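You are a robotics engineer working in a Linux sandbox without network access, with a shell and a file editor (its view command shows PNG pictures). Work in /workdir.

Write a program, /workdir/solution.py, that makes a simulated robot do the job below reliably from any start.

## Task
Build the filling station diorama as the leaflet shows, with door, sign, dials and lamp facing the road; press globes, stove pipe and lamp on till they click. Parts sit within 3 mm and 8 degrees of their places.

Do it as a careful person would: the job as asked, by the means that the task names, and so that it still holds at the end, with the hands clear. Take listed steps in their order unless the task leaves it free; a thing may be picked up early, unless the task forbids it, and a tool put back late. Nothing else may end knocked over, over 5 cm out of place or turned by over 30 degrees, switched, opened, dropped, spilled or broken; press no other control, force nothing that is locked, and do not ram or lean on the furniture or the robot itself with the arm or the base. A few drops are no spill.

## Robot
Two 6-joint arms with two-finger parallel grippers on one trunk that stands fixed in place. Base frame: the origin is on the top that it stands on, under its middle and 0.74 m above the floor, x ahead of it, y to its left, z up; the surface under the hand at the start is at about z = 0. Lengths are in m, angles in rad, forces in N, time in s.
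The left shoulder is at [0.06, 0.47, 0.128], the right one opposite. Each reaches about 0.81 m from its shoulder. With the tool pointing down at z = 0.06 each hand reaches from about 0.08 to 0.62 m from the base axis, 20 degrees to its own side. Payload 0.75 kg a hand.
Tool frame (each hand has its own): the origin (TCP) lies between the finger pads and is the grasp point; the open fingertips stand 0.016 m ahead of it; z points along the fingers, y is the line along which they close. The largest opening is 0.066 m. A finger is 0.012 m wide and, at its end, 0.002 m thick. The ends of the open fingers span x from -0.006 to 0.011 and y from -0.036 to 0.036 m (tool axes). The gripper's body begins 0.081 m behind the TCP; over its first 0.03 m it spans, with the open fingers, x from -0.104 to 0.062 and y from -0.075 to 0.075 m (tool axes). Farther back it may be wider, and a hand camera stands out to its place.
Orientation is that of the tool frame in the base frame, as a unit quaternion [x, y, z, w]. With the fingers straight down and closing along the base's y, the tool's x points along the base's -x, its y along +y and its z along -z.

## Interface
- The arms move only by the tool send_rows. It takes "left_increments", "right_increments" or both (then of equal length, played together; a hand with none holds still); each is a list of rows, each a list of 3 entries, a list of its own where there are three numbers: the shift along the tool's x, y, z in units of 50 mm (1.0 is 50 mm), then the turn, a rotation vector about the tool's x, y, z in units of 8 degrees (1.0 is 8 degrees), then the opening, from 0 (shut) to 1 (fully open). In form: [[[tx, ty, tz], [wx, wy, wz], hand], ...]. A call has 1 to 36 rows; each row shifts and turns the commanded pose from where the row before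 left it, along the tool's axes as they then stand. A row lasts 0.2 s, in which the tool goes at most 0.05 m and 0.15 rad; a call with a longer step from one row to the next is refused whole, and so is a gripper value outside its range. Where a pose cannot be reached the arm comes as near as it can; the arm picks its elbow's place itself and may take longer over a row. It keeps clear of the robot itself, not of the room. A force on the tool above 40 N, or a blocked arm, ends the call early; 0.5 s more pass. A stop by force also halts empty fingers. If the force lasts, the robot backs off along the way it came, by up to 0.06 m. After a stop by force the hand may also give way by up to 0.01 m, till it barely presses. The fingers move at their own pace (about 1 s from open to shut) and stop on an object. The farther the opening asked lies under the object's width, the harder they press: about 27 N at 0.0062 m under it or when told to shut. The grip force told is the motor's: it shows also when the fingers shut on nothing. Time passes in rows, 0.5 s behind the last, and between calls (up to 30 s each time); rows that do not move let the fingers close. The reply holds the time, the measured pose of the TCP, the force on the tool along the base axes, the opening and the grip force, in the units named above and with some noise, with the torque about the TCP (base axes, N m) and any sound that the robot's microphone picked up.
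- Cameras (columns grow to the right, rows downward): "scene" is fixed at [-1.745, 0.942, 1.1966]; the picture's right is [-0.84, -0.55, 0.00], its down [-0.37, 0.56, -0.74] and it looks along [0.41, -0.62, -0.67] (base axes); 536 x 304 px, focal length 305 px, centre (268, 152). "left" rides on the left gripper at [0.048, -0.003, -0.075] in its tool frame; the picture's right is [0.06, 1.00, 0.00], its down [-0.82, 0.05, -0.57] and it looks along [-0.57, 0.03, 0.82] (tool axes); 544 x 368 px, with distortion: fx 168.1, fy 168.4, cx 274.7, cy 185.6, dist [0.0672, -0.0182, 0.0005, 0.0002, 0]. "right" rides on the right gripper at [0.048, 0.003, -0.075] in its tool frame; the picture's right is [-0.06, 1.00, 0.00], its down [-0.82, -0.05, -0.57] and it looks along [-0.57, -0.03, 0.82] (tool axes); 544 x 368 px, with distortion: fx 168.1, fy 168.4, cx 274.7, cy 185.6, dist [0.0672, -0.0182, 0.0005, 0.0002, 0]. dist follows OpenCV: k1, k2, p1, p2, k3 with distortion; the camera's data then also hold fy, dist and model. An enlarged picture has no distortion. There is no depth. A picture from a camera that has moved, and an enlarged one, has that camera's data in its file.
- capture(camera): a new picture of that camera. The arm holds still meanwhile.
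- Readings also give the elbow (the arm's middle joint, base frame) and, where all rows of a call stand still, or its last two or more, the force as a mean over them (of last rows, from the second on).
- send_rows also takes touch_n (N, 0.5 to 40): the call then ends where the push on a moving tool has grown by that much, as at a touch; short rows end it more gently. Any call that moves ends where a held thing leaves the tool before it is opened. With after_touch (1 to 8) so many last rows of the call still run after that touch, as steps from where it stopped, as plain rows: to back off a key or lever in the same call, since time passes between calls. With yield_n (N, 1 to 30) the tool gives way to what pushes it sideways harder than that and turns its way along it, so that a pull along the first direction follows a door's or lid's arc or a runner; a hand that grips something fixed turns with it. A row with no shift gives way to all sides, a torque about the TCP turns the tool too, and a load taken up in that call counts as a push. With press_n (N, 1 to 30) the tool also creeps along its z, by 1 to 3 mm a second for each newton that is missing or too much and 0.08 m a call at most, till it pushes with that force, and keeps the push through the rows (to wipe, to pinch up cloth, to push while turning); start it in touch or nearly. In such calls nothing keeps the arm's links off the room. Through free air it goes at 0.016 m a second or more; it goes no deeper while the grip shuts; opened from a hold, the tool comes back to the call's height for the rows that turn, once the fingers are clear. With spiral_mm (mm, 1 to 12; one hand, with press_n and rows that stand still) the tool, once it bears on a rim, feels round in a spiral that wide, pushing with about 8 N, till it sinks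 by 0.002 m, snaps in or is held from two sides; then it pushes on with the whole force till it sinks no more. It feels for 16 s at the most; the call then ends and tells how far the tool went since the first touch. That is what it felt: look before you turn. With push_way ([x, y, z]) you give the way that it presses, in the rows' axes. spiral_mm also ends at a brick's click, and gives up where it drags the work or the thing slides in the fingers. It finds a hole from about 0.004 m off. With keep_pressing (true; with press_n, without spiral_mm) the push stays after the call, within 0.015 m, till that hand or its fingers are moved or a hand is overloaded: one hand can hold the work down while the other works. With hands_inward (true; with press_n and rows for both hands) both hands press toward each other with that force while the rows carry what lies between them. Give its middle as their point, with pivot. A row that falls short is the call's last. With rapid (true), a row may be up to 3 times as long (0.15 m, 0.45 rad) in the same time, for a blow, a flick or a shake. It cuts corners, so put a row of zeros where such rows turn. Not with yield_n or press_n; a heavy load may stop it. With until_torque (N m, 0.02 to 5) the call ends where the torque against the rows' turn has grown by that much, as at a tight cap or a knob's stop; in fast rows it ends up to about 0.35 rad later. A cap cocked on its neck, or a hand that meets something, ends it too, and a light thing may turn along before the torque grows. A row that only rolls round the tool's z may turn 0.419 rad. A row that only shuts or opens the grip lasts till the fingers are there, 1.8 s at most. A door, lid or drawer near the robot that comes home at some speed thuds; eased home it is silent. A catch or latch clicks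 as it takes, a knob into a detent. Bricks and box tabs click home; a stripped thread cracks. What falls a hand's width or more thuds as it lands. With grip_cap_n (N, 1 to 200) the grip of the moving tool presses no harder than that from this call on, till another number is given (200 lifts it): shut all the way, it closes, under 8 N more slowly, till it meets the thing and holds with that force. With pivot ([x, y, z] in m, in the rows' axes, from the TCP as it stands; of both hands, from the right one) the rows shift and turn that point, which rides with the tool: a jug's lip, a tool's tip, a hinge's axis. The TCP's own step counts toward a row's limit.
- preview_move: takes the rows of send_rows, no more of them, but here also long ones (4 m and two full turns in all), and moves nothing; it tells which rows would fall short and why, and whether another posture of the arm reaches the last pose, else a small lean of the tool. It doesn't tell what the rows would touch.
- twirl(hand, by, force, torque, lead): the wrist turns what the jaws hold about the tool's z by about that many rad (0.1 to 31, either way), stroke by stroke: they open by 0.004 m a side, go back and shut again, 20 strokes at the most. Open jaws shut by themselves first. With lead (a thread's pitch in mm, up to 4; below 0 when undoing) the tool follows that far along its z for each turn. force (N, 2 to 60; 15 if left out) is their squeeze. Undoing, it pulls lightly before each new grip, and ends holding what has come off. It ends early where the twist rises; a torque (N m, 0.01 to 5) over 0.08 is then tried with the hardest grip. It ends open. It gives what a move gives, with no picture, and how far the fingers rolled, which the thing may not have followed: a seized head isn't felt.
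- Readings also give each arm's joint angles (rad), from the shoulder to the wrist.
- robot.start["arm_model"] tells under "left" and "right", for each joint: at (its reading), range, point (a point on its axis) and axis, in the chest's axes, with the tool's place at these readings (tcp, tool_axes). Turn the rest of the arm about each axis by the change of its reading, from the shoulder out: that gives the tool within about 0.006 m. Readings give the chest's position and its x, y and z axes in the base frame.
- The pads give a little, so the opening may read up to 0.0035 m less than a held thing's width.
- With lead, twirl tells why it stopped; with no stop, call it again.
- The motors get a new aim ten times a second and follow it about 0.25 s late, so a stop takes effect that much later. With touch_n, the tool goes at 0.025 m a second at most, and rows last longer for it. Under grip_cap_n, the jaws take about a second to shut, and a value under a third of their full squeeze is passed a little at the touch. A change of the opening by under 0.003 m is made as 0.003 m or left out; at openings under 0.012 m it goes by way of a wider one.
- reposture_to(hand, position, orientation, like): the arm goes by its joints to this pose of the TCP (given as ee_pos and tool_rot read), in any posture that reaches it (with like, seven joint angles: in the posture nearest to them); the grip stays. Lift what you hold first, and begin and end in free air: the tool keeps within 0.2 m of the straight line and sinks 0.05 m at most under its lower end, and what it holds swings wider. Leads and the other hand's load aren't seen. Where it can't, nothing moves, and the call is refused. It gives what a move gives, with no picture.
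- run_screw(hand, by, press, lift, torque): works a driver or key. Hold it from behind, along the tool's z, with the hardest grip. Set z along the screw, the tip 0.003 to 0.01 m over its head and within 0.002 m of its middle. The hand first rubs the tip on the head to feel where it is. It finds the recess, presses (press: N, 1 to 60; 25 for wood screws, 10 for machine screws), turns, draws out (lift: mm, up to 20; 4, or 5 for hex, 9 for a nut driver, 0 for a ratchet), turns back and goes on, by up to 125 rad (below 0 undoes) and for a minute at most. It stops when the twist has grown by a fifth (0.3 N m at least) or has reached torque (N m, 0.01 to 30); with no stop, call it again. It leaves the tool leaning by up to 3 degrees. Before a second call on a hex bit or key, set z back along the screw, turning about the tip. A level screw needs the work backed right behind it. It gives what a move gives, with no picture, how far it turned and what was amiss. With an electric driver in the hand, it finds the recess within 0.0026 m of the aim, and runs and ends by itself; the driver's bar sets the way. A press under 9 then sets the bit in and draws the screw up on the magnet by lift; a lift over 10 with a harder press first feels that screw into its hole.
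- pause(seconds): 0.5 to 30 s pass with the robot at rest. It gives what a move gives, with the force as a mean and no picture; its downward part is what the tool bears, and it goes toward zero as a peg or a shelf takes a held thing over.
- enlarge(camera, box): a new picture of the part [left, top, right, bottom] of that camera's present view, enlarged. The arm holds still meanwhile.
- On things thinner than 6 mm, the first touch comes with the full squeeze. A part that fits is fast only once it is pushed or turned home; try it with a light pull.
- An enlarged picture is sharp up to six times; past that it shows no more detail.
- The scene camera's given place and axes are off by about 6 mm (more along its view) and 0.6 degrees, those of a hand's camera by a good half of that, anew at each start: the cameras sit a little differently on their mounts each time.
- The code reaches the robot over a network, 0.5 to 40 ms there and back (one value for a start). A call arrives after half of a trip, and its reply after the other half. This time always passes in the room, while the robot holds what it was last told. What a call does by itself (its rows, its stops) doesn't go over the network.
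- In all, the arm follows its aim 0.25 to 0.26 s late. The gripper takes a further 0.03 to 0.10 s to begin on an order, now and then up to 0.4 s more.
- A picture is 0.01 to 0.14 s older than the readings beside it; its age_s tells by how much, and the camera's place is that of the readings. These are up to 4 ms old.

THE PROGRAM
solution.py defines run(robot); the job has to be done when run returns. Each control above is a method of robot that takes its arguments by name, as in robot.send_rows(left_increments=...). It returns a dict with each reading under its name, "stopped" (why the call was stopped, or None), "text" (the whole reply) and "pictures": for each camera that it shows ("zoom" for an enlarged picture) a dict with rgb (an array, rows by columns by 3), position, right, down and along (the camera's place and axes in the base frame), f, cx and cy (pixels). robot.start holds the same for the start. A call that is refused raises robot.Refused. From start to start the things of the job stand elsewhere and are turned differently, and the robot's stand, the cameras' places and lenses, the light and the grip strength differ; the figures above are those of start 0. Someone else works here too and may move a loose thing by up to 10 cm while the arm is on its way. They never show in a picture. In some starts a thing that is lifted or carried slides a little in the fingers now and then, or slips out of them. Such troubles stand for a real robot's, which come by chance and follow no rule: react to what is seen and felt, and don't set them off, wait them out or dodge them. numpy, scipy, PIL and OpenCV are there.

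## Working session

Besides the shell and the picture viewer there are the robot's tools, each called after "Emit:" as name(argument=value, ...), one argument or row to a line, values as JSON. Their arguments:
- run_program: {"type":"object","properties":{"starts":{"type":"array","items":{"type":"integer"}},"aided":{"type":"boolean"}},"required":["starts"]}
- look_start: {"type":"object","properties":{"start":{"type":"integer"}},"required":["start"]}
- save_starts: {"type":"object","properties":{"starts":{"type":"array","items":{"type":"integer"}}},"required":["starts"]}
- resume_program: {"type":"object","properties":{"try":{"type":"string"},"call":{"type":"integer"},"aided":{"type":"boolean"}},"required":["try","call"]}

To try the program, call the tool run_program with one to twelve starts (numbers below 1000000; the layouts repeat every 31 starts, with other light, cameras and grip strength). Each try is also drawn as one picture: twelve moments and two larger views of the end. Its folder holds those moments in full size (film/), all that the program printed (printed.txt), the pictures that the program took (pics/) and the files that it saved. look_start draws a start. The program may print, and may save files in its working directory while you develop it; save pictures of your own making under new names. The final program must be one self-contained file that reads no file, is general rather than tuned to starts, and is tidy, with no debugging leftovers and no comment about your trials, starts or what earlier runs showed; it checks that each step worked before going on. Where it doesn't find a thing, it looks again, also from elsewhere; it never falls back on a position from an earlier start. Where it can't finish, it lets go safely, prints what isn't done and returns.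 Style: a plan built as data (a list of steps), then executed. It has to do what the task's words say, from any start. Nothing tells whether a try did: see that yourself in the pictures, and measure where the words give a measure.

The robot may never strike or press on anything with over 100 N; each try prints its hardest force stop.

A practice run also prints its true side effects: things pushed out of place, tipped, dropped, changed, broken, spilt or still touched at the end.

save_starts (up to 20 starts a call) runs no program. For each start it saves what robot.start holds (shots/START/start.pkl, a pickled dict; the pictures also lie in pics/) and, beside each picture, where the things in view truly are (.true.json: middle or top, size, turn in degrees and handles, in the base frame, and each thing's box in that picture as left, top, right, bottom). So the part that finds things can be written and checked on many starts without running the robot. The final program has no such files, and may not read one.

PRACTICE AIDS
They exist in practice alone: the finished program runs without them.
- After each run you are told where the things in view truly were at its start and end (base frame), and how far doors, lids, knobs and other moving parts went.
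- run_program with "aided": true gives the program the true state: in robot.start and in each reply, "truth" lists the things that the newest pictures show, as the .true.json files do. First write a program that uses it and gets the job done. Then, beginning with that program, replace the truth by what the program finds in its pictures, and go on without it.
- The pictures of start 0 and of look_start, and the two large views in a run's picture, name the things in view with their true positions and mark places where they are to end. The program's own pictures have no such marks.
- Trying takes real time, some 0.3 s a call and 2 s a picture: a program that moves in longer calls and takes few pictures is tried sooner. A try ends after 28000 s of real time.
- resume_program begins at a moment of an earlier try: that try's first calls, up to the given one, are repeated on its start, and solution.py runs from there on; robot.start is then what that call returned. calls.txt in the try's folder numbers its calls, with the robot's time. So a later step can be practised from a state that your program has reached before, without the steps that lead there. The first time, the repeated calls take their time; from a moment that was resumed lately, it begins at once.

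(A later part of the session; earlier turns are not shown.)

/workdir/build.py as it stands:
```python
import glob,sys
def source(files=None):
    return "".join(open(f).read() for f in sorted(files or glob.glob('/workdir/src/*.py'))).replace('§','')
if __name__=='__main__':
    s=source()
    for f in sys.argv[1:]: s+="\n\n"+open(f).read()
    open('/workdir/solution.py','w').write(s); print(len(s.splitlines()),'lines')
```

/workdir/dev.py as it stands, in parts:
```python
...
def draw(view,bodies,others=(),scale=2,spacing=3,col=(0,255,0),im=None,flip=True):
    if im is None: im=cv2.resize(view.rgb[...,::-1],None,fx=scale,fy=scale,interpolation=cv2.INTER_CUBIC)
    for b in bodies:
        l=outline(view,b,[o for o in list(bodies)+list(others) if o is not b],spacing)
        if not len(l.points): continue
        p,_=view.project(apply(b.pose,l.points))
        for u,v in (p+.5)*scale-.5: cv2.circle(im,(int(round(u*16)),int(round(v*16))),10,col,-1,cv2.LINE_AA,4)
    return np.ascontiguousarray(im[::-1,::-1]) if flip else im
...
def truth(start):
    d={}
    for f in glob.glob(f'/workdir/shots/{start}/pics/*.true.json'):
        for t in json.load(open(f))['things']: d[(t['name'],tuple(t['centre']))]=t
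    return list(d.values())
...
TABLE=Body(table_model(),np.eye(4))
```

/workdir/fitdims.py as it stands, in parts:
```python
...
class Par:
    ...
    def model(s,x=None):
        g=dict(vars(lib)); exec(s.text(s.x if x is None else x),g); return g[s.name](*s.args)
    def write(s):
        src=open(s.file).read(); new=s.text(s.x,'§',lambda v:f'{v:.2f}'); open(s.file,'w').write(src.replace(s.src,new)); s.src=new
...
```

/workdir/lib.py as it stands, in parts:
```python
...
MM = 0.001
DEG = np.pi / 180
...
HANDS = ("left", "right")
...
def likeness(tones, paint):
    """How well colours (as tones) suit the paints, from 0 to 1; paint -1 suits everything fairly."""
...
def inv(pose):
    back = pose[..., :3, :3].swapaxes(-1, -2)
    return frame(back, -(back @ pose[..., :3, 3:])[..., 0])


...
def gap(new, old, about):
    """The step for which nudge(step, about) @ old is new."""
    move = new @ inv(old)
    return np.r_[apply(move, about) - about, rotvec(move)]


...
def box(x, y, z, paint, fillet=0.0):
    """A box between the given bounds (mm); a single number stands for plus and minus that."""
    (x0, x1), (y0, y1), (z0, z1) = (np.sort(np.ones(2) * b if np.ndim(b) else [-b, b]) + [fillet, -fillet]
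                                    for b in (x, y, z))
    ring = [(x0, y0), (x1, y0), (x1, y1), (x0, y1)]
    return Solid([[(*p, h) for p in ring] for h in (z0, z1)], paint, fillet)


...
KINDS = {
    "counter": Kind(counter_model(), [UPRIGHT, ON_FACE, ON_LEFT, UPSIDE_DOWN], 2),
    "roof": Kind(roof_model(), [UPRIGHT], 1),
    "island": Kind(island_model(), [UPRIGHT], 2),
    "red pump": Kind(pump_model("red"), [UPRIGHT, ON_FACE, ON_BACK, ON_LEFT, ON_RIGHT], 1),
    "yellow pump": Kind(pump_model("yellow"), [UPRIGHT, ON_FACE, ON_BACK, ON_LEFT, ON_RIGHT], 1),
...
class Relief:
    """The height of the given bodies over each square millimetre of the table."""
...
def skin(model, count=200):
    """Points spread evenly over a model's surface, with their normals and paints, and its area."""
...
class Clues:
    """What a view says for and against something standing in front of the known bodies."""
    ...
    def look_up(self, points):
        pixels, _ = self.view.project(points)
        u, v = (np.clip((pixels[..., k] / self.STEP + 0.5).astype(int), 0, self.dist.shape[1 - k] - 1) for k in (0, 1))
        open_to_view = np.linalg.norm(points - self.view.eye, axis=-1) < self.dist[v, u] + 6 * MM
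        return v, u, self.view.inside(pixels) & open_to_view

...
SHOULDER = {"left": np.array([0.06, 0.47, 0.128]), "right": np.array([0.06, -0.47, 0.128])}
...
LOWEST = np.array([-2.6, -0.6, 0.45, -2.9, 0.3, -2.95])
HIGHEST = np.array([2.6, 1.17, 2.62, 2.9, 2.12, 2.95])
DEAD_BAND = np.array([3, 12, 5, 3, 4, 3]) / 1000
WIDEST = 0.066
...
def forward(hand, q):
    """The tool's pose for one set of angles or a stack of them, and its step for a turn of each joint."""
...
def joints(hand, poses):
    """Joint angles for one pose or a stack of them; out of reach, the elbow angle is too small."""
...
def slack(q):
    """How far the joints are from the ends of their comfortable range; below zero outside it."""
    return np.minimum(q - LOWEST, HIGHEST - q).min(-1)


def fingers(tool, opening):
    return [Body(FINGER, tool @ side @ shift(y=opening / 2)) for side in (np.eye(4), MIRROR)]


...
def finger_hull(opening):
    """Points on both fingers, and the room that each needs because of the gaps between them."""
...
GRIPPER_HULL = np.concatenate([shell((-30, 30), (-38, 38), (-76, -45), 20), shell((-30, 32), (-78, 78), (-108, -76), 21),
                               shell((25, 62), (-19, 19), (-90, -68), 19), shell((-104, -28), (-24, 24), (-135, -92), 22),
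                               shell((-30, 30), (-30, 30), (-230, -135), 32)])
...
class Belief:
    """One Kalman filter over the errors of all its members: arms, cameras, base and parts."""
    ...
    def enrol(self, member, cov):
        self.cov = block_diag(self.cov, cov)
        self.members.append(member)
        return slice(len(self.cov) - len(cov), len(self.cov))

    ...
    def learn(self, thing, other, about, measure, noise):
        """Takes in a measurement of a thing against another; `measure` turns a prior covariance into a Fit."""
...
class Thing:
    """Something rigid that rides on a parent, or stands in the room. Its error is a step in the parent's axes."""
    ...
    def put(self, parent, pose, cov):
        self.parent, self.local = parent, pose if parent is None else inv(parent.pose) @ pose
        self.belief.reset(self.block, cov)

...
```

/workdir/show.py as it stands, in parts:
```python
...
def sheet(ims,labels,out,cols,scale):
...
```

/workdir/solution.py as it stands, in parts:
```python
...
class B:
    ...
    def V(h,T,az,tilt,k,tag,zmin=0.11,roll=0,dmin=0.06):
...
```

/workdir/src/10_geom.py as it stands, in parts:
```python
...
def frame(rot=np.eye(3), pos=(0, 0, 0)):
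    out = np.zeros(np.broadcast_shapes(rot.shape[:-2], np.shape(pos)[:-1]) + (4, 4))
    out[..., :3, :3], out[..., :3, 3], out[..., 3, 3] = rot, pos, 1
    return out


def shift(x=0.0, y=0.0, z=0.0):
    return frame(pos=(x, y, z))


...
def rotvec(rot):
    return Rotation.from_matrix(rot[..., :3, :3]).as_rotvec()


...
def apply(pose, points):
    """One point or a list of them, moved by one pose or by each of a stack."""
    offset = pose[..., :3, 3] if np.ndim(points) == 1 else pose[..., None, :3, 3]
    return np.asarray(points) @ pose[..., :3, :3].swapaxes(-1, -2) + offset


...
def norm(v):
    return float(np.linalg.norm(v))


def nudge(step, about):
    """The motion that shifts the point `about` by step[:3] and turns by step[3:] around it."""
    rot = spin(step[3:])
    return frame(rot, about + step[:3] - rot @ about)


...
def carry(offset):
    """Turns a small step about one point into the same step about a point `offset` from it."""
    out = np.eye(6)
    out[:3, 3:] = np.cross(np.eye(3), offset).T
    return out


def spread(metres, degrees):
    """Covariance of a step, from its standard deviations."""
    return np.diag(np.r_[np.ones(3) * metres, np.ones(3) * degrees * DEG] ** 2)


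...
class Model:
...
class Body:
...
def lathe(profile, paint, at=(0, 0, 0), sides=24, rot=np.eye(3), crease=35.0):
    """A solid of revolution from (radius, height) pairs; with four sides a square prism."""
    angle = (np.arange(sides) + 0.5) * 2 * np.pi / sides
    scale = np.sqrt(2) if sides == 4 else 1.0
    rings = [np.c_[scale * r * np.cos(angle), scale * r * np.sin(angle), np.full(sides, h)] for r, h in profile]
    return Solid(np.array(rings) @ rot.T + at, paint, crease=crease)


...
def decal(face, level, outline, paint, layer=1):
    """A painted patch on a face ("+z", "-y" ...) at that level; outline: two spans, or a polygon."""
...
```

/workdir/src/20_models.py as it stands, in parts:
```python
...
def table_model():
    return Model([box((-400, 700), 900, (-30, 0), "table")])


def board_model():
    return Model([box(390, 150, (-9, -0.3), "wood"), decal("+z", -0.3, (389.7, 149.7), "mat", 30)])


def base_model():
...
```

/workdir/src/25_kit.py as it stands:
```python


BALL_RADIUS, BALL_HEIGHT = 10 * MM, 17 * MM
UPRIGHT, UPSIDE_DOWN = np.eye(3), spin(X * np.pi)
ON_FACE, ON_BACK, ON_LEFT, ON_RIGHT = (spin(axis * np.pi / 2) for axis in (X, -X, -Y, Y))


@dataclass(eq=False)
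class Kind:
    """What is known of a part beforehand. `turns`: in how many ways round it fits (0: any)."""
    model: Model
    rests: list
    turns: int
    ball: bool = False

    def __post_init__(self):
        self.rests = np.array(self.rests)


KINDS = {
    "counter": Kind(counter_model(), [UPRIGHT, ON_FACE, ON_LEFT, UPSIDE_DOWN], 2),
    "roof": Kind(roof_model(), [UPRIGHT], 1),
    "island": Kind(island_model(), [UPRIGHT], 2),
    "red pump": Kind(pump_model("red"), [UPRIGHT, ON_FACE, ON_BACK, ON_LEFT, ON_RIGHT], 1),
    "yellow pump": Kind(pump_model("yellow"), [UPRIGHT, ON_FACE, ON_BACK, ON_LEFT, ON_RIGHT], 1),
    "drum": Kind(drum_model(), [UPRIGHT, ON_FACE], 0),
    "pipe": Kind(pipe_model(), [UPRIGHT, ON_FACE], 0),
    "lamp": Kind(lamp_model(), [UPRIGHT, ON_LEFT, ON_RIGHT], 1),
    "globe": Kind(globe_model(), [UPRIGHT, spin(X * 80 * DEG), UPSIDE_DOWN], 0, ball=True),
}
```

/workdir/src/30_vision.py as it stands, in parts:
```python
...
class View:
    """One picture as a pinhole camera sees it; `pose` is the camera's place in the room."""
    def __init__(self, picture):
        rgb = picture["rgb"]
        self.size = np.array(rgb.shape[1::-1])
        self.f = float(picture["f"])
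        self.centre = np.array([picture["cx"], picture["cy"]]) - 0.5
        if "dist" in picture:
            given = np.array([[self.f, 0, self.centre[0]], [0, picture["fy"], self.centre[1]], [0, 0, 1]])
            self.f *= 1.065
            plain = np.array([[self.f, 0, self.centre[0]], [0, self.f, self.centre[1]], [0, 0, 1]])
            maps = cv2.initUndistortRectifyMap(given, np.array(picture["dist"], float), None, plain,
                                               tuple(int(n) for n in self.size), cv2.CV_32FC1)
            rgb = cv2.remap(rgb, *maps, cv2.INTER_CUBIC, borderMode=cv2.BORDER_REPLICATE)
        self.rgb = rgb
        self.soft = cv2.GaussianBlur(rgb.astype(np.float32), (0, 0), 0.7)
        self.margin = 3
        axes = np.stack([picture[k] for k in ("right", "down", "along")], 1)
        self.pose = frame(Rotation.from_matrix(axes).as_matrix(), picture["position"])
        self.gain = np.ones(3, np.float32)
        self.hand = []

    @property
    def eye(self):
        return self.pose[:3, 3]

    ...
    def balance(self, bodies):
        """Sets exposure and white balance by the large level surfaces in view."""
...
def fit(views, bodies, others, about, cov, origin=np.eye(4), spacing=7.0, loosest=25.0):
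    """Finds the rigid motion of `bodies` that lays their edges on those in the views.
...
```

View /workdir/start0/pics/000_scene.png

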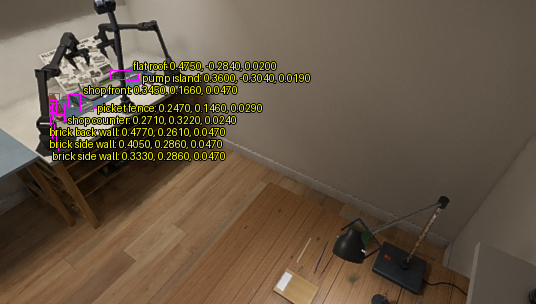

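```bash
cd /workdir; cat > src/50_arm.py <<'E'


# ---------------------------------------------------------------- moving an arm

class Setback(Exception):
    """A step didn't go as planned; it may be tried again."""


def line(start, end, shares):
    """Poses along the straight way from one pose to another."""
    step = gap(end, start, start[:3, 3])
    shares = np.asarray(shares)[:, None]
    return frame(Rotation.from_rotvec(shares * step[3:]).as_matrix() @ start[:3, :3], start[:3, 3] + shares * step[:3])


def eased(count):
    """Shares of a way for so many rows, with a soft start and end."""
    return 0.5 - 0.5 * np.cos(np.arange(1, count + 1) * np.pi / count)


class Arm:
    """One arm. Its joints truly stand at their readings plus an offset, some play, and a sag under load.

    `pose` is the tool's true pose as far as it is known. `lead` is how far the command lies ahead
    of the readings: friction holds each joint still till that exceeds its dead band."""
    OFFSET, PLAY, SAG = 2.2 * DEG, 0.12 * DEG, 0.02

    def __init__(self, room, hand):
        self.room, self.hand, self.belief = room, hand, room.belief
        self.errors, self.mount = np.zeros((3, 6)), np.eye(4)
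        joint_cov = np.diag(np.repeat([self.OFFSET, self.PLAY, self.SAG], 6) ** 2)
        self.block = self.belief.enrol(self, block_diag(joint_cov, spread([0.02, 0.02, 0.002], 0.15)))
        self.lead, self.held, self.parked = np.zeros(6), None, False
        self.q = joints(hand, self.read_pose(room.robot.start))
        self.read(room.robot.start)
        self.asked = self.opening
        mounted = inv(self.read_pose(room.robot.start)) @ View(room.robot.start["pictures"][hand]).pose
        self.camera = Thing(self.belief, None, self, self.pose @ mounted, spread(3.5 * MM, 0.35))
        self.jaws = Thing(self.belief, None, self, self.pose)

    def read_pose(self, reply):
        return frame(Rotation.from_quat(reply[self.hand + "_tool_rot"]).as_matrix(), reply[self.hand + "_ee_pos"])

    def read(self, reply):
        q = joints(self.hand, self.read_pose(reply))
        kept = np.exp(-np.abs(q - self.q).sum() / 1.5)
        play = slice(self.block.start + 6, self.block.start + 12)
        self.belief.cov[play] *= kept
        self.belief.cov[:, play] *= kept
        self.belief.cov[play, play] += (1 - kept ** 2) * self.PLAY ** 2 * np.eye(6)
        self.errors[1] *= kept
        self.q, self.opening = q, reply[self.hand + "_finger_gap"]
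        self.force = np.array(reply[self.hand + "_wrist_force"])
        self.lever = forward(self.hand, q)[1][2]
        self.correct(np.zeros(24))

    def correct(self, step):
        self.errors += step[:18].reshape(3, 6)
        self.mount = nudge(step[18:], SHOULDER[self.hand]) @ self.mount
        pose, self.jac = forward(self.hand, self.q + self.errors[0] + self.errors[1] + self.errors[2] * self.lever)
        self.pose = self.mount @ pose

    def motion(self):
        jac = np.zeros((6, len(self.belief.cov)))
        by_joint = carry(-self.pose[:3, 3]) @ self.jac
        jac[:, self.block] = np.c_[by_joint, by_joint, by_joint * self.lever, carry(-SHOULDER[self.hand])]
        return jac

    def aim(self, poses):
        """The readings at which the tool truly stands at a pose, or at each of a stack."""
        q = joints(self.hand, inv(self.mount) @ poses)
        return q - self.errors[0] - self.errors[1] - self.errors[2] * forward(self.hand, q)[1][..., 2, :]

    def reaches(self, poses):
        return slack(joints(self.hand, inv(self.mount) @ poses) - self.errors[0])

    def place_at(self, q):
        """The tool's true pose at given readings."""
        return self.mount @ forward(self.hand, q + self.errors[0] + self.errors[2] * forward(self.hand, q)[1][..., 2, :])[0]

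    def send(self, commands, openings=None, **options):
        """Plays rows that take the commanded joints through the given angles. Returns the last reply."""
        poses = forward(self.hand, np.vstack([self.q + self.lead, commands]))[0]
        steps = inv(poses[:-1]) @ poses[1:]
        openings = np.full(len(steps), self.asked) if openings is None else np.asarray(openings)
        rows = [[(step[:3, 3] / 0.05).tolist(), (rotvec(step) / (8 * DEG)).tolist(), float(np.clip(width / WIDEST, 0, 1))]
                for step, width in zip(steps, openings)]
        self.asked, self.parked = openings[-1], False
        for first in range(0, len(rows), 36):
            reply = self.room.call("send_rows", **{self.hand + "_increments": rows[first:first + 36]}, **options)
            if reply["stopped"]:
                break
        self.lead = np.zeros(6) if reply["stopped"] else commands[-1] - self.q
        return reply

    def follow(self, path, **options):
        """Takes the readings through the given angles, with each command a dead band ahead."""
        lead, commands = np.clip(self.lead, -DEAD_BAND, DEAD_BAND), []
        for before, after in zip(np.vstack([self.q, path]), path):
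            lead = np.clip(lead + 8 * (after - before), -DEAD_BAND, DEAD_BAND)
            commands.append(after + lead)
        return self.send(np.array(commands), **options), lead

    def go(self, path):
        """Follows a path through free air."""
        reply, lead = self.follow(path)
        if reply["stopped"]:
            raise Setback(f"the {self.hand} arm was stopped: {reply['stopped']}")
        self.lead = np.clip(self.lead, np.where(lead >= DEAD_BAND, 0.5, -1) * DEAD_BAND,
                            np.where(lead <= -DEAD_BAND, -0.5, 1) * DEAD_BAND)

    def straight(self, pose, pace):
        """The readings along the straight way to a pose, at no more than `pace` metres a row."""
        step = gap(pose, self.pose, self.pose[:3, 3])
        return self.aim(line(self.pose, pose, eased(int(1.6 * max(norm(step[:3]) / pace, norm(step[3:]) / 0.1)) + 1)))

    def glide(self, pose, pace=0.02):
        if self.reaches(pose) < -0.12:
            raise Setback(f"the {self.hand} arm cannot reach there")
        self.go(self.straight(pose, pace))

    def miss(self, pose, point):
        """The step that is left to a pose, about a point."""
        return gap(pose, self.pose, point)

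    def close_in(self, pose, within, point=None, tries=6):
        """Corrects the tool's pose till a point that rides on it lies within a distance of its aim."""
        local = np.zeros(3) if point is None else apply(inv(self.pose), point)
        for _ in range(tries):
            left = self.miss(pose, apply(self.pose, local))
            if norm(left[:3]) < within and norm(left[3:]) < 0.5 * DEG + 5 * within:
                break
            self.glide(pose)

    def swing(self, corners):
        """Moves joint by joint through a list of postures."""
        path = []
        for start, end in zip([self.q] + corners, corners):
            shares = np.linspace(0, 1, 21)[:, None]
            poses = forward(self.hand, start + shares * (end - start))[0]
            steps = inv(poses[:-1]) @ poses[1:]
            longest = max(np.linalg.norm(steps[:, :3, 3], axis=1).max() / 0.042, np.linalg.norm(rotvec(steps), axis=1).max() / 0.125)
            path.extend(start + eased(int(32 * longest) + 1)[:, None] * (end - start))
        self.go(np.array(path))

    def grip(self, opening, **options):
        lead = self.lead
        self.send(np.tile(self.q + lead, (2, 1)), [opening, opening], **options)
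E
cat > src/55_room.py <<'E'


# ---------------------------------------------------------------- the room: looking and finding a way

DOWN = np.diag([-1.0, 1, -1])
PICTURE_NOISE = spread(0.12 * MM, 0.08)


def leaning(azimuth, tilt, roll):
    """Tool orientations whose fingers lean by `tilt` toward `azimuth`, rolled about the fingers."""
    angles = np.stack(np.broadcast_arrays(azimuth, -np.asarray(tilt)), -1).reshape(-1, 2)
    rolls = np.broadcast_arrays(azimuth, tilt, roll)[2].reshape(-1, 1)
    return Rotation.from_euler("ZY", angles).as_matrix() @ DOWN @ Rotation.from_euler("z", rolls).as_matrix()


class Room:
    """The robot and all that is known to stand round it."""

    def __init__(self, robot):
        self.robot, self.belief, self.arms = robot, Belief(), {}
        self.arms = {hand: Arm(self, hand) for hand in HANDS}
        self.table = Body(table_model(), np.eye(4))
        self.board = Thing(self.belief, board_model())
        self.base = Thing(self.belief, base_model())
        self.parts, self.fixtures, self.bounds = [], [], []

    def call(self, control, **arguments):
        try:
            reply = getattr(self.robot, control)(**arguments)
        except self.robot.Refused as refusal:
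            raise Setback(f"{control} was refused: {refusal}") from refusal
        for arm in self.arms.values():
            if arm.hand + "_ee_pos" in reply:
                arm.read(reply)
        return reply

    def other(self, arm):
        return self.arms[HANDS[arm.hand == HANDS[0]]]

    def bodies(self, without=()):
        """All that shows in a picture, but for the hands."""
        things = [self.table, self.board, self.base] + self.fixtures + [p for p in self.parts if p.found]
        return [Body(t.model, t.pose) for t in things if t not in without]

    def relief(self, without=()):
        held = [arm.held for arm in self.arms.values()]
        return Relief(self.bodies([*without, *held]) + self.bounds)

    # ------------------------------------------------------------ pictures

    def view(self, arm, picture):
        view = View(picture)
        view.arm = arm
        self.aim_view(view)
        view.balance(self.bodies())
        return view

    def aim_view(self, view):
        view.pose, view.hand = view.arm.camera.pose, fingers(view.arm.pose, view.arm.opening)

    def snap(self, arm, points=None):
        """A picture from a hand's camera: the whole view, or an enlargement that holds the given points."""
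        if points is None:
            return self.view(arm, self.call("capture", camera=arm.hand)["pictures"][arm.hand])
        lens = self.robot.start["pictures"][arm.hand]
        local = apply(inv(arm.camera.pose), points)
        size = np.array(lens["rgb"].shape[1::-1])
        pixels = local[:, :2] / np.maximum(local[:, 2:], 0.02) * lens["f"] + [lens["cx"], lens["cy"]]
        low, high = np.clip(pixels.min(0), 0, size), np.clip(pixels.max(0), 0, size)
        span = size * np.clip(((high - low) / size).max(), 1 / 6, 1)
        corner = np.clip((low + high - span) / 2, 0, size - span)
        reply = self.call("enlarge", camera=arm.hand, box=[int(round(n)) for n in (*corner, *(corner + span))])
        return self.view(arm, reply["pictures"]["zoom"])

    def observe(self, view, thing, riders=(), least=0.15, widen=1.5):
        """Fits a thing, with what rides on it, to a view, and learns from that."""
        bodies = [Body(t.model, t.pose) for t in (thing, *riders)]
        others = self.bodies([thing, *riders])
        about = view.eye + 0.15 * view.pose[:3, 2] if thing in (self.board, self.base) else thing.middle

        def measure(cov):
            found = fit([view], bodies, others, about, cov * widen)
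            if found.support < least or found.count < 12:
                found.support = 0.0
            return found

        found = self.belief.learn(thing, view.arm.camera, about, measure, PICTURE_NOISE)
        self.aim_view(view)
        return found

    def calibrate(self, view):
        """Learns from the fingers in a view how the camera sits on the hand."""
        arm, hand = view.arm, view.hand
        view.hand = []
        found = self.belief.learn(arm.jaws, arm.camera, view.eye, lambda cov: fit([view], hand, [], view.eye, cov), PICTURE_NOISE)
        self.aim_view(view)
        return found

    def orient(self, view):
        """Learns from base and board in a view where the camera is."""
        built = [p for p in self.parts if p.found and p.parent is self.base]
        return self.observe(view, self.base, built), self.observe(view, self.board, self.fixtures)

    def look(self, arm, points=None):
        view = self.snap(arm, points)
        self.orient(view)
        return view

    # ------------------------------------------------------------ ways through free air

    def hull(self, arm, opening, load=None):
        """Points on the gripper and on its load (a body in the tool's frame), and the room each needs."""
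        points, needs = finger_hull(round(opening, 3))
        points, needs = np.concatenate([points, GRIPPER_HULL]), np.r_[needs, np.full(len(GRIPPER_HULL), 7 * MM)]
        if load is not None:
            carried = apply(load.pose, np.concatenate([skin(load.model)[0], load.model.points[::4]]))
            points, needs = np.concatenate([points, carried]), np.r_[needs, np.zeros(len(carried))]
        return points, needs

    def route(self, arm, goal):
        """Postures that lead to a goal posture, rising as far as it takes to keep clear."""
        load = arm.held and Body(arm.held.model, arm.held.local)
        points, needs = self.hull(arm, arm.opening, load)
        relief, end, best = self.relief(), arm.place_at(goal), (-np.inf, None)
        rises = sorted(product((0, 0.04, 0.08, 0.13, 0.19), repeat=2), key=sum)
        for rise in rises:
            raised = [np.clip(arm.aim(shift(z=up) @ pose), LOWEST, HIGHEST) for up, pose in zip(rise, (arm.pose, end))]
            corners = [q for q, up in zip(raised, rise) if up] + [goal]
            path = np.concatenate([np.linspace(a, b, int(np.abs(b - a).max() / 0.025) + 2)
                                   for a, b in zip([arm.q] + corners, corners)])
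            poses = arm.place_at(path)
            room = (relief.room(apply(poses, points)) - needs / 2).min(1)
            to_start, to_end = (np.linalg.norm(poses[:, :3, 3] - p[:3, 3], axis=1) for p in (arm.pose, end))
            wanted = np.minimum(np.minimum(room[0] + 0.2 * to_start, room[-1] + 0.2 * to_end) - 4 * MM, 10 * MM)
            spare = (room - wanted).min()
            if spare > best[0]:
                best = spare, corners
            if spare >= 0:
                break
        return best[1]

    def travel(self, arm, pose):
        """Takes a hand to a pose through free air, after the other one has made way."""
        self.park(self.other(arm))
        arm.swing(self.route(arm, arm.aim(pose)))

    def park(self, arm):
        """Takes a hand to its own side, from where its camera watches the base."""
        if not arm.parked:
            side = np.sign(SHOULDER[arm.hand][1])
            spot = np.array([0.27, side * 0.42, 0.2])
            way = self.base.middle - spot
            arm.swing(self.route(arm, arm.aim(frame(leaning(np.arctan2(way[1], way[0]), 35 * DEG, 0)[0], spot))))
            arm.parked = True
E
cat > src/60_survey.py <<'E'


# ---------------------------------------------------------------- finding the base and the parts

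TABLE_AREA = np.array([[0.08, -0.58], [0.62, 0.55]])


def station_kind():
    """The board with the base on it, for telling roughly where both are."""
    top = 9 + 16
    return Kind(Model([box(390, 150, (0, 9), "mat"), box(140, (-80, 100), (9, top), "paving"),
                       decal("+z", top, (138, (-79, -60)), "road"), decal("+z", top, ((-113, -17), (21, 82)), "floor"),
                       decal("+z", top, ((-1, 138), (38, 99)), "grass")]), [UPRIGHT], 1)


def find_station(room, views):
    """Finds board and base in the first views; from then on the arms are measured against the board."""
    points, normals, paints, _ = skin(station_kind().model, 900)
    points, paints = points[normals[:, 2] > 0.9], paints[normals[:, 2] > 0.9]
    kinds, which, counts = np.unique(paints, return_inverse=True, return_counts=True)
    weights = (counts ** -0.5)[which]
    clues = [Clues(view, [room.table]) for view in views]
    maps = [cv2.blur(np.stack([likeness(c.tones, k) - 0.25 for k in kinds], -1), (3, 3)) for c in clues]
    rng = np.random.default_rng(0)
    places = rng.uniform([0.2, -0.3, -np.pi], [0.55, 0.3, np.pi], (6000, 3))
    for jitter in (1.0, 0.6, 0.3, 0.15, 0.07, 0.0):
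        poses = frame(Rotation.from_euler("z", places[:, 2:]).as_matrix(), np.c_[places[:, :2], 0 * places[:, 0]])
        values = 0
        for c, evidence in zip(clues, maps):
            v, u, seen = c.look_up(apply(poses, points))
            values = values + (evidence[v, u, which] * seen) @ weights
        keep = np.argsort(-values)[:20]
        places = np.repeat(places[keep], 40, 0) + rng.normal(size=(800, 3)) * jitter * [0.025, 0.025, 0.15]
    pose = poses[keep[0]] @ shift(z=9 * MM)
    room.board.put(None, pose, spread([0, 0, 0], [0, 0, 4]))
    room.base.put(room.board, pose @ shift(y=0.01), spread([3 * MM, 3 * MM, 0.1 * MM], [0.05, 0.05, 1]))
    return min(room.observe(view, room.base, widen=1.0).support for view in views)


def scan_poses(room, arm):
    """Poses from which a hand's camera sees its half of the table, strip by strip."""
    side = np.sign(SHOULDER[arm.hand][1])
    middle = room.board.middle
    return [frame(leaning(0, tilt * DEG, 0)[0], [x, middle[1] + side * 0.27, 0.19])
            for x, tilt in ((0.2, 0), (middle[0] - 0.01, 0), (middle[0] + 0.08, 12))]


def scan(room, arm):
    views = []
    for pose in scan_poses(room, arm):
        room.travel(arm, pose)
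        views.append(room.look(arm))
    return views


def set_out(room):
    views = [room.view(arm, room.robot.start["pictures"][hand]) for hand, arm in room.arms.items()]
    for view in views:
        room.calibrate(view)
    find_station(room, views)
    for view in views:
        view.balance(room.bodies())
        room.orient(view)
    room.bounds = [Body(keep_out_model(), room.board.pose)] + [Body(plinth_model(), shift(*p[:2])) for p in SHOULDER.values()]
    return views
E
cat >> src/20_models.py <<'E'


def keep_out_model():
    """The space behind the board in which the leaflet leans, and the wall."""
    steps = [box((-200, 290), (165 + 35 * k, 420), (-9, 45 + 50 * k), "other") for k in range(6)]
    return Model(steps + [box(900, (335, 420), (-9, 600), "other")])


def plinth_model():
    return Model([lathe([(105, 0), (105, 25)], "other"), lathe([(80, 0), (80, 170)], "other")])
E
python - <<'E'
s=open('/workdir/src/30_vision.py').read()
s=s.replace("        self.hand = []\n","        self.arm, self.hand = None, []\n")
open('/workdir/src/30_vision.py','w').write(s)
s=open('/workdir/src/25_kit.py').read()
print(s[:50])
E
cat > t13.py <<'E'
from dev import *
class Fake:
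    class Refused(Exception): pass
    def __init__(s,n): s.start=pickle.load(open(f'shots/{n}/start.pkl','rb'))
ims=[]
for n in range(31):
    t=time.time(); r=Room(Fake(n)); vs=set_out(r); t=time.time()-t
    b=[x for x in truth(n) if x['name']=='diorama base']
    fs=[r.orient(v) for v in vs]
    print(n,round(t,1),r.base.pose[:2,3],b and b[0]['centre'][:2],round(np.degrees(np.arctan2(r.base.pose[1,0],r.base.pose[0,0])),1),[round(f.support,2) for p in fs for f in p],(gap(r.base.pose,r.board.pose@shift(y=.01),r.base.middle)[[0,1,5]]*[1000,1000,57.3]).round(1),vs[0].gain.round(2),vs[1].gain.round(2))
    if n in(0,5): ims+=[draw(v,[r.base,r.board],[r.table],1.2,5) for v in vs]
sheet(ims,range(len(ims)),'v/a.png',2,1)
E
python t13.py
```

```text
BALL_RADIUS, BALL_HEIGHT = 10 * MM, 17 * MM
UPRI
0 1.5 [ 0.3814 -0.0661] [] -90.5 [0.43, 0.6, 0.41, 0.62] [-0.1 -3.  -0. ] [1.05 1.15 1.26] [1.15 1.27 1.4 ]
1 1.3 [ 0.3847 -0.027 ] [0.375, -0.009] -93.2 [0.47, 0.68, 0.39, 0.54] [ 0.2 -0.2  0.3] [0.99 1.04 1.1 ] [0.95 1.03 1.13]
2 1.5 [ 0.2997 -0.0269] [0.325, -0.009] -97.1 [0.32, 0.71, 0.53, 0.57] [ 0.3 -0.7  0.3] [1.27 1.25 1.27] [1.08 1.14 1.21]
3 1.5 [0.3108 0.02  ] [0.325, -0.009] -93.0 [0.47, 0.69, 0.56, 0.68] [-0.2 -1.1  0.2] [1.17 1.28 1.39] [1.33 1.36 1.42]
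4 1.4 [ 0.3892 -0.0005] [] -90.7 [0.52, 0.68, 0.22, 0.71] [-1.1 -0.2 -0.2] [0.95 0.99 1.05] [1.05 1.11 1.19]
5 1.4 [ 0.3272 -0.1197] [] -87.8 [0.45, 0.68, 0.42, 0.6] [-0.2 -1.7  0.2] [1.16 1.22 1.31] [1.53 1.66 1.79]
6 1.5 [0.3639 0.0037] [0.375, -0.009] -89.4 [0.47, 0.74, 0.46, 0.65] [ 0.3 -1.5  0.3] [0.96 1.01 1.08] [1.07 1.14 1.24]
7 1.3 [ 0.3828 -0.0098] [] -88.8 [0.45, 0.67, 0.34, 0.64] [-0.8 -1.   0. ] [1.03 1.07 1.12] [1.19 1.21 1.25]
8 1.4 [ 0.3685 -0.0105] [] -92.1 [0.39, 0.66, 0.43, 0.69] [-0.2 -0.4  0.2] [0.96 1.01 1.11] [0.98 1.06 1.16]
9 1.4 [ 0.3339 -0.0141] [] -89.2 [0.48, 0.69, 0.46, 0.61] [-0.5 -2.4  0. ] [0.94 0.97 1.01] [1.02 1.08 1.18]
10 1.4 [ 0.3785 -0.0522] [] -91.5 [0.47, 0.6, 0.39, 0.63] [ 0.  -2.3 -0.1] [1.01 1.1  1.21] [1.21 1.32 1.45]
11 1.3 [ 0.377  -0.0589] [] -90.4 [0.46, 0.62, 0.41, 0.55] [ 0.9 -1.5 -0.1] [1.04 1.18 1.29] [1.08 1.18 1.29]
12 1.6 [0.3645 0.0112] [] -91.3 [0.41, 0.64, 0.38, 0.65] [-0.2 -0.6 -0.1] [0.96 0.99 1.07] [0.78 0.83 0.89]
13 1.6 [ 0.3318 -0.0252] [] -89.2 [0.39, 0.67, 0.43, 0.7] [-1.   0.1  0. ] [0.98 1.05 1.11] [1.   1.07 1.16]
14 1.5 [ 0.3218 -0.0484] [0.325, -0.059] -90.4 [0.53, 0.7, 0.5, 0.69] [-0.1 -0.9  0.1] [0.97 1.08 1.19] [1.13 1.23 1.36]
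15 1.5 [0.3623 0.0088] [] -89.7 [0.35, 0.54, 0.43, 0.6] [ 0.2 -0.7  0.1] [0.93 0.98 1.03] [0.99 1.03 1.06]
16 1.5 [ 0.373  -0.0218] [] -91.4 [0.43, 0.64, 0.46, 0.67] [-0.3 -0.2 -0.1] [1.05 1.21 1.38] [1.15 1.22 1.34]
17 1.6 [ 0.3622 -0.0247] [0.375, -0.009] -90.1 [0.47, 0.67, 0.45, 0.67] [-0.1 -0.5  0.1] [1.07 1.17 1.26] [1.22 1.25 1.3 ]
18 1.4 [ 0.3291 -0.1299] [0.325, -0.109] -89.2 [0.39, 0.65, 0.42, 0.63] [-0.7 -2.7  0.3] [1.08 1.14 1.23] [1.2  1.27 1.4 ]
19 1.3 [ 0.3777 -0.0176] [] -90.8 [0.44, 0.66, 0.39, 0.69] [ 0.3 -0.2 -0.1] [1.04 1.13 1.23] [1.12 1.18 1.26]
20 1.5 [ 0.3631 -0.0664] [] -92.2 [0.42, 0.71, 0.42, 0.63] [-0.1  1.1  0.1] [1.15 1.24 1.36] [0.97 1.05 1.15]
21 1.6 [ 0.3235 -0.0113] [0.325, -0.009] -89.4 [0.47, 0.59, 0.47, 0.78] [-0.3 -0.4  0. ] [1.03 1.02 1.06] [0.82 0.87 0.94]
22 1.7 [ 0.3345 -0.0265] [0.325, -0.009] -84.7 [0.38, 0.57, 0.2, 0.58] [-1.1  0.1  0.2] [0.9  1.   1.08] [0.99 1.07 1.14]
23 1.5 [ 0.374  -0.1206] [] -88.4 [0.45, 0.66, 0.38, 0.62] [-1.1  0.2 -0.1] [1.25 1.3  1.42] [1.41 1.49 1.57]
24 1.6 [ 0.3209 -0.001 ] [0.325, -0.009] -92.1 [0.43, 0.71, 0.38, 0.69] [-0.7 -0.4  0.2] [0.95 0.98 1.04] [1.07 1.13 1.2 ]
25 1.8 [ 0.3078 -0.0635] [] -90.2 [0.42, 0.6, 0.53, 0.6] [-0.1 -0.5  0. ] [0.84 0.85 0.89] [1.07 1.12 1.16]
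26 1.6 [ 0.3122 -0.0107] [0.325, -0.009] -88.6 [0.51, 0.6, 0.56, 0.8] [-0.1 -1.3  0.2] [1.03 1.05 1.1 ] [1.13 1.14 1.2 ]
27 1.4 [ 0.3685 -0.0278] [] -88.8 [0.38, 0.69, 0.41, 0.67] [-0.3  0.4  0. ] [0.9  0.93 0.97] [1.08 1.15 1.21]
28 1.7 [ 0.3717 -0.0226] [0.375, -0.009] -88.9 [0.28, 0.57, 0.37, 0.67] [-0.8  0.5 -0.1] [0.95 1.02 1.1 ] [1.08 1.13 1.2 ]
29 1.3 [ 0.3703 -0.0225] [] -91.8 [0.46, 0.62, 0.43, 0.65] [-0.3 -0.5 -0.1] [0.93 1.04 1.18] [1.1  1.19 1.33]
30 1.4 [ 0.3384 -0.0516] [0.325, -0.059] -89.8 [0.51, 0.63, 0.43, 0.61] [-0.7 -2.3  0. ] [0.92 1.   1.1 ] [1.03 1.1  1.17]
```

```bash
cd /workdir; ls runs/009_start2/pics | head; cat runs/009_start2/pics/*zoom*.json | head -c 700; echo; du -sh runs; df -h . | tail -1; cat show.py | head -30
```

```text
000_left.json
000_left.png
000_right.json
000_right.png
000_scene.json
000_scene.png
006_left.json
006_left.png
007_zoom.json
007_zoom.png
{"position": [0.139, 0.3317, 0.1577], "right": [-0.8931, 0.4498, -0.0108], "down": [0.2505, 0.5172, 0.8184], "along": [0.3737, 0.7281, -0.5746], "f": 514.5, "cx": 275.5, "cy": 445.6, "age_s": 0.074}{"position": [0.1937, 0.414, 0.1772], "right": [0.5545, -0.8322, -0.0069], "down": [-0.6777, -0.4563, 0.5765], "along": [-0.4829, -0.315, -0.8171], "f": 514.5, "cx": 263.8, "cy": 449.9, "age_s": 0.092}{"position": [0.2312, -0.2232, 0.1296], "right": [-0.8842, -0.4651, 0.0438], "down": [-0.0443, 0.177, 0.9832], "along": [-0.465, 0.8674, -0.177], "f": 514.5, "cx": 293.0, "cy": 433.9, "age_s": 0.084}
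276M	runs
/dev/vda        252G  1.8G   80G   3% /
import pickle,sys,cv2,numpy as np
def sheet(ims,labels,out,cols,scale):
    o=[]
    for im,l in zip(ims,labels):
        im=cv2.resize(im,None,fx=scale,fy=scale,interpolation=cv2.INTER_CUBIC if scale>1 else cv2.INTER_AREA)
        cv2.putText(im,str(l),(3,14),0,0.5,(0,255,255),1); o.append(im)
    h=max(i.shape[0] for i in o); w=max(i.shape[1] for i in o)
    M=np.zeros(((len(o)+cols-1)//cols*h,cols*w,3),np.uint8)
    for k,i in enumerate(o): M[k//cols*h:k//cols*h+i.shape[0],k%cols*w:k%cols*w+i.shape[1]]=i
    cv2.imwrite(out,M)
if __name__=='__main__':
    L=pickle.load(open(sys.argv[1],'rb')); idx=eval(sys.argv[2])
    sheet([np.ascontiguousarray(L[i]['pic']['rgb'][::-1,::-1,::-1]) for i in idx],[f"{i} {L[i]['tag']}" for i in idx],'v/a.png',int(sys.argv[3]),float(sys.argv[4]))
```

```bash
cd /workdir; python - <<'E'
s=open('src/60_survey.py').read()
s=s.replace('''    room.board.put(None, pose, spread([0, 0, 0], [0, 0, 4]))
''','''    room.board.put(None, pose, spread([0.02, 0.02, 0], [0, 0, 4]))
''').replace('''    room.bounds = [Body(keep_out_model(), room.board.pose)] + [Body(plinth_model(), shift(*p[:2])) for p in SHOULDER.values()]
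''','''    room.board.put(None, room.board.pose, np.zeros((6, 6)))
    for arm in room.arms.values():
        arm.loosen_mount()
    room.bounds = [Body(keep_out_model(), room.board.pose)] + [Body(plinth_model(), shift(*p[:2])) for p in SHOULDER.values()]
''')
open('src/60_survey.py','w').write(s)
s=open('src/50_arm.py').read()
s=s.replace("spread([0.02, 0.02, 0.002], 0.15)","spread(2 * MM, 0.15)").replace('''    def motion(self):''','''    def loosen_mount(self):
        """Lets the arm's stand take up what the board's place, once settled on, is off by."""
        mount = slice(self.block.start + 18, self.block.stop)
        self.belief.cov[mount, mount] += spread([0.015, 0.015, 0], 0)

    def motion(self):''')
open('src/50_arm.py','w').write(s)
E
cat > debug.py <<'E'
import pickle as _pickle, time as _time, os as _os, sys as _sys, io as _io
np.set_printoptions(precision=2,suppress=True,linewidth=200)
U6=np.r_[[1000]*3,[180/np.pi]*3]
class Recorder:
    def __init__(s,robot,n=0):
        s.r,s.start,s.Refused,s.n=robot,robot.start,robot.Refused,n; s.f=open('log.pkl','wb'); s.spent={}; s.last=robot.start
        s.note('start',dict(robot.start))
    def note(s,*a): _pickle.dump((s.n,)+a,s.f); s.f.flush()
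    def __getattr__(s,name):
        if name.startswith('__'): raise AttributeError(name)
        def call(**kw):
            t=_time.time(); s.n+=1
            reply=getattr(s.r,name)(**kw); e=s.spent.setdefault(name,[0,0]); e[0]+=1; e[1]+=_time.time()-t
            s.note('call',name,kw,dict(reply)); s.last=reply
            if reply.get('stopped'): print('   STOPPED',s.n,name,reply['stopped'])
            return reply
        return call
def _wrap(cls,name):
    def deco(f):
        old=getattr(cls,name); setattr(cls,name,lambda *a,**k:f(old,*a,**k)); return f
    return deco
def _name(room,t): return 'base' if t is room.base else 'board' if t is room.board else getattr(t,'name','?')
VERBOSE=[1]
@_wrap(Room,'observe')
def _(old,room,view,thing,*a,**k):
    f=old(room,view,thing,*a,**k); about=view.arm.pose[:3,3] if thing in(room.base,room.board) else thing.middle
    if not hasattr(view,'n'): view.n=room.robot.n
    if VERBOSE[0]: print('    obs',view.n,view.arm.hand[0],'f%d'%view.f,_name(room,thing),'sup %.2f n %d'%(f.support,f.count),'step',(gap(f.move,np.eye(4),about)*U6).round(1))
    room.robot.note('view',view.n,view.arm.hand,view.pose,view.arm.pose,view.arm.opening,view.gain,{'board':room.board.pose,'base':room.base.pose,**{p.name:p.pose for p in room.parts if p.found}},_name(room,thing),f.support)
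    return f
E
cat > x1.py <<'E'
def run(robot):
    robot=Recorder(robot); t=_time.time()
    room=Room(robot); set_out(room)
    for arm in room.arms.values():
        for pose in scan_poses(room,arm):
            room.travel(arm,pose); print(arm.hand,'miss',arm.miss(pose,pose[:3,3])*U6,'lead',arm.lead*1e3)
            room.look(arm)
            for box in ([0,0,290,196],[254,0,544,196]):
                room.orient(room.view(arm,room.call('enlarge',camera=arm.hand,box=box)['pictures']['zoom']))
        print(arm.hand,np.degrees(arm.errors),arm.mount[:3,3]*1e3)
    room.park(arm); room.look(arm); room.look(room.other(arm))
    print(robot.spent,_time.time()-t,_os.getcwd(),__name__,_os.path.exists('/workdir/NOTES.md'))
E
python build.py debug.py x1.py
```

```text
1544 lines
```

Emit:
run_program(
  starts=[0],
)

```text
start 0: the program ran to its end; ended at 33 s after 29 calls; force stops 0; side effects: none; picture: runs/010_start0/film.png
truly, at the start (base frame, m): shop counter middle [0.271, 0.322, 0.024], turned -171.0 degrees; brick back wall middle [0.477, 0.261, 0.047], turned -90.0 degrees; brick side wall middle [0.405, 0.286, 0.047], turned -90.0 degrees; brick side wall middle [0.333, 0.286, 0.047], turned -90.0 degrees; shop front middle [0.345, 0.166, 0.047], turned 0.0 degrees; flat roof middle [0.475, -0.284, 0.02], turned 96.0 degrees; garage sign middle [0.477, 0.151, 0.024], turned -90.0 degrees; pump island middle [0.36, -0.304, 0.019], turned 86.0 degrees; red petrol pump middle [0.162, -0.326, 0.009], turned 96.0 degrees; yellow petrol pump middle [0.249, -0.313, 0.04], turned 29.0 degrees; oil drum middle [0.267, -0.358, 0.025], turned -119.0 degrees; picket fence middle [0.247, 0.146, 0.029], turned -90.0 degrees; stove pipe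 middle [0.325, -0.413, 0.017], turned 108.0 degrees; pump globe middle [0.336, 0.199, 0.018], turned 69.0 degrees; pump globe middle [0.26, -0.005, 0.018], turned -153.0 degrees; street lamp middle [0.22, -0.412, 0.013], turned -174.0 degrees
truly, at the end (base frame, m): shop counter middle [0.271, 0.322, 0.024], turned -171.0 degrees; brick back wall middle [0.477, 0.261, 0.047], turned -90.0 degrees; brick side wall middle [0.405, 0.286, 0.047], turned -90.0 degrees; brick side wall middle [0.333, 0.286, 0.047], turned -90.0 degrees; shop front middle [0.345, 0.166, 0.047], turned 0.0 degrees; flat roof middle [0.475, -0.284, 0.02], turned 96.0 degrees; garage sign middle [0.477, 0.151, 0.024], turned -90.0 degrees; pump island middle [0.36, -0.304, 0.019], turned 86.0 degrees; red petrol pump middle [0.162, -0.326, 0.009], turned 96.0 degrees; yellow petrol pump middle [0.249, -0.313, 0.04], turned 29.0 degrees; oil drum middle [0.267, -0.358, 0.025], turned -119.0 degrees; picket fence middle [0.247, 0.146, 0.029], turned -90.0 degrees; stove pipe middle [0.325, -0.413, 0.017], turned 108.0 degrees; pump globe middle [0.336, 0.199, 0.018], turned 69.0 degrees; pump globe middle [0.26, -0.005, 0.018], turned -153.0 degrees; street lamp middle [0.22, -0.412, 0.013], turned -174.0 degrees
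n 54 step [-0.4  0.2 -0.1 -0.   0.1  0.1]
    obs 13 l f311 base sup 0.00 n 0 step [0. 0. 0. 0. 0. 0.]
    obs 13 l f311 board sup 0.44 n 68 step [-0.1 -0.1 -0.  -0.   0.   0. ]
left [[-0.22 -0.36  0.13 -1.53  0.42  0.98]
 [-0.04  0.03  0.01 -0.05 -0.06  0.01]
 [ 0.   -0.15 -0.06 -0.15  0.3  -0.  ]] [7.56 6.21 0.55]
right miss [ 0.14  1.65  3.79  1.08 -0.33  0.06] lead [ 1.5   6.   -5.   -1.5   2.15  1.5 ]
    obs 16 r f179 base sup 0.36 n 87 step [ -7.3 -13.5  -4.2  -0.4   0.3  -0.2]
    obs 16 r f179 board sup 0.46 n 71 step [ 1.9  2.4 -3.4  0.2 -0.1  0.3]
    obs 17 r f299 base sup 0.00 n 0 step [0. 0. 0. 0. 0. 0.]
    obs 17 r f299 board sup 0.22 n 59 step [-0.  -0.  -0.5  0.  -0.1  0. ]
    obs 18 r f311 base sup 0.42 n 114 step [ 1.2  1.4  1.5 -0.3  0.1 -0.1]
    obs 18 r f311 board sup 0.21 n 78 step [ 0.7 -1.  -1.   0.1 -0.2  0. ]
right miss [ 0.23 -1.56  1.3  -0.04 -0.59 -0.22] lead [-3.   6.  -2.5  1.5 -4.  -1.5]
    obs 20 r f179 base sup 0.49 n 271 step [-1.9  2.1 -0.7 -0.   0.   0.3]
    obs 20 r f179 board sup 0.62 n 44 step [ 0.   0.6  0.3 -0.  -0.1 -0. ]
    obs 21 r f299 base sup 0.00 n 0 step [0. 0. 0. 0. 0. 0.]
    obs 21 r f299 board sup 0.69 n 38 step [-0.  -0.1  0.  -0.  -0.   0. ]
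    obs 22 r f311 base sup 0.54 n 493 step [-1.2  0.7 -1.4  0.1 -0.4 -0. ]
    obs 22 r f311 board sup 0.00 n 0 step [0. 0. 0. 0. 0. 0.]
right miss [ 0.56 -0.47  3.68 -0.18 -0.66  0.13] lead [-1.5   6.   -5.   -3.   -4.   -2.72]
    obs 24 r f179 base sup 0.50 n 189 step [-0.1  0.7  0.4  0.1 -0.   0.1]
    obs 24 r f179 board sup 0.66 n 68 step [ 0.5  0.4 -0.2  0.  -0.   0. ]
    obs 25 r f299 base sup 0.00 n 0 step [0. 0. 0. 0. 0. 0.]
    obs 25 r f299 board sup 0.67 n 67 step [ 0.2 -0.2 -0.2  0.   0.   0. ]
    obs 26 r f311 base sup 0.42 n 308 step [-0.6  0.2  0.1 -0.  -0.1 -0. ]
    obs 26 r f311 board sup 0.58 n 54 step [ 0.1 -0.   0.   0.  -0.  -0. ]
right [[-0.59 -0.56  0.27  0.79 -0.23 -1.98]
 [-0.11 -0.02 -0.03 -0.    0.05  0.04]
 [ 0.   -0.49 -0.12  0.05 -0.22 -0.  ]] [-3.98  3.91 -0.66]
    obs 28 r f179 base sup 0.36 n 217 step [-1.7 -1.6 -0.5 -0.5  0.7  0.5]
    obs 28 r f179 board sup 0.55 n 75 step [ 0.9  3.5 -2.  -0.  -0.3  0.1]
    obs 29 l f179 base sup 0.26 n 195 step [-0.5 -0.5  0.8  0.  -0.3 -0.1]
    obs 29 l f179 board sup 0.50 n 81 step [ 0.1  1.1 -1.1 -0.1  0.   0.1]
{'send_rows': [9, 21.777997493743896], 'capture': [8, 8.481031894683838], 'enlarge': [12, 8.09938907623291]} 42.04892563819885 /workdir/runs/010_start0 <run_path> True
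```

```bash
cd /workdir; python - <<'E'
s=open('debug.py').read()
s=s.replace("class Recorder:","""_print=print; _out=open('dbg.txt','a')
def print(*a,**k): _print(*a,**k,file=_out,flush=True)
class Recorder:""",1)
open('debug.py','w').write(s)
E
cat > rv.py <<'E'
"rv.py run 'calls' cols scale [nodraw]: pictures of a try with the believed outlines"
from dev import *
def records(run):
    if not os.path.isdir(f'/workdir/runs/{run}'): run=os.path.basename(sorted(glob.glob(f'/workdir/runs/{run}*'))[-1])
    f=open(f'/workdir/runs/{run}/log.pkl','rb')
    while True:
        try: yield pickle.load(f)
        except (EOFError,pickle.UnpicklingError): return
def model_of(name):
    if name=='board': return board_model()
    if name=='base': return base_model()
    return KINDS[name.rstrip(' 12')].model if name.rstrip(' 12') in KINDS else None
def views(run,want=None):
    pics={};out={}
    for r in records(run):
        n=r[0]
        if want is not None and n not in want: continue
        if r[1]=='call' and r[4].get('pictures') and r[2] in('capture','enlarge'): pics[n]=list(r[4]['pictures'].values())[0]
        if r[1]=='view' and r[2] in pics:
            v=View(pics[r[2]]); v.pose=r[4]; v.hand=fingers(r[5],r[6]); v.gain=r[7]; v.things=r[8]; v.n=r[2]; v.side=r[3]; v.tool=r[5]; out[r[2]]=v
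    for n in pics:
        if n not in out: out[n]=View(pics[n]); out[n].things={}; out[n].n=n; out[n].side='?'
    return dict(sorted(out.items()))
if __name__=='__main__':
    want=set(eval(sys.argv[2])); V=views(sys.argv[1],want); sc=float(sys.argv[4]); ims=[]
    for v in V.values():
        B=[Body(model_of(k),p) for k,p in v.things.items() if model_of(k)] if len(sys.argv)<6 else []
        ims.append(draw(v,B,[TABLE],sc,6))
    sheet(ims,[f'{v.n} {v.side}' for v in V.values()],'v/a.png',int(sys.argv[3]),1)
E
python rv.py 010 "[3,7,11,16,20,24,28,29,17]" 3 1.1; cat runs/010_start0/calls.txt | tr '\n' ';'; head -20 runs/010_start0/printed.txt
```

```text
1 6.4 s send_rows;2 9.2 s send_rows;3 9.2 s capture;4 9.3 s enlarge;5 9.4 s enlarge;6 11.5 s send_rows;7 11.5 s capture;8 11.6 s enlarge;9 11.7 s enlarge;10 13.2 s send_rows;11 13.2 s capture;12 13.3 s enlarge;13 13.5 s enlarge;14 18.5 s send_rows;15 23.8 s send_rows;16 23.8 s capture;17 23.9 s enlarge;18 24.0 s enlarge;19 26.1 s send_rows;20 26.1 s capture;21 26.3 s enlarge;22 26.3 s enlarge;23 27.9 s send_rows;24 27.9 s capture;25 28.0 s enlarge;26 28.1 s enlarge;27 33.0 s send_rows;28 33.1 s capture;29 33.2 s capture;    obs 0 l f179 base sup 0.41 n 281 step [-5.1  0.4 -2.1  0.4 -1.   0.7]
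    obs 0 r f179 base sup 0.33 n 494 step [-1.3  1.   1.6 -1.2  0.2 -2.9]
    obs 0 l f179 base sup 0.43 n 286 step [-0.4 -1.7  0.4 -0.2  0.3  0.3]
    obs 0 l f179 board sup 0.62 n 92 step [ 0.4  0.9  0.1  0.2 -0.2 -0.3]
    obs 0 r f179 base sup 0.41 n 494 step [ 1.2  1.9  0.8  0.2 -0.1 -0.1]
    obs 0 r f179 board sup 0.62 n 53 step [-0.2  1.2 -0.1 -0.1  0.1  0.1]
left miss [-0.31  0.57  0.34  0.52  0.4  -0.3 ] lead [ 1.45 -6.86  2.5   1.5  -2.   -1.5 ]
    obs 3 l f179 base sup 0.32 n 64 step [ 0.4  1.6 -2.1  0.1 -0.2 -0.6]
    obs 3 l f179 board sup 0.16 n 94 step [-4.2 -2.  -0.1 -0.1 -0.2  0.4]
    obs 4 l f299 base sup 0.41 n 92 step [ 0.1 -0.7 -0.7  0.  -0.1  0.2]
    obs 4 l f299 board sup 0.18 n 78 step [ 0.2  0.5 -0.8 -0.1 -0.2  0.1]
    obs 5 l f311 base sup 0.00 n 0 step [0. 0. 0. 0. 0. 0.]
    obs 5 l f311 board sup 0.27 n 64 step [ 0.4  1.2 -0.7 -0.1 -0.1 -0.1]
left miss [ 0.19 -1.13  3.39 -0.38 -0.72  0.12] lead [ 1.5  6.  -5.   3.   2.   1.5]
    obs 7 l f179 base sup 0.46 n 308 step [ 1.   2.8  2.  -0.   0.3 -0.1]
    obs 7 l f179 board sup 0.39 n 44 step [-0.   0.1 -0.1 -0.   0.   0. ]
    obs 8 l f299 base sup 0.55 n 460 step [ 0.3 -0.7  0.8  0.2  0.  -0. ]
    obs 8 l f299 board sup 0.00 n 0 step [0. 0. 0. 0. 0. 0.]
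    obs 9 l f311 base sup 0.00 n 0 step [0. 0. 0. 0. 0. 0.]
    obs 9 l f311 board sup 0.46 n 38 step [-0.1 -0.   0.   0.  -0.   0. ]
```

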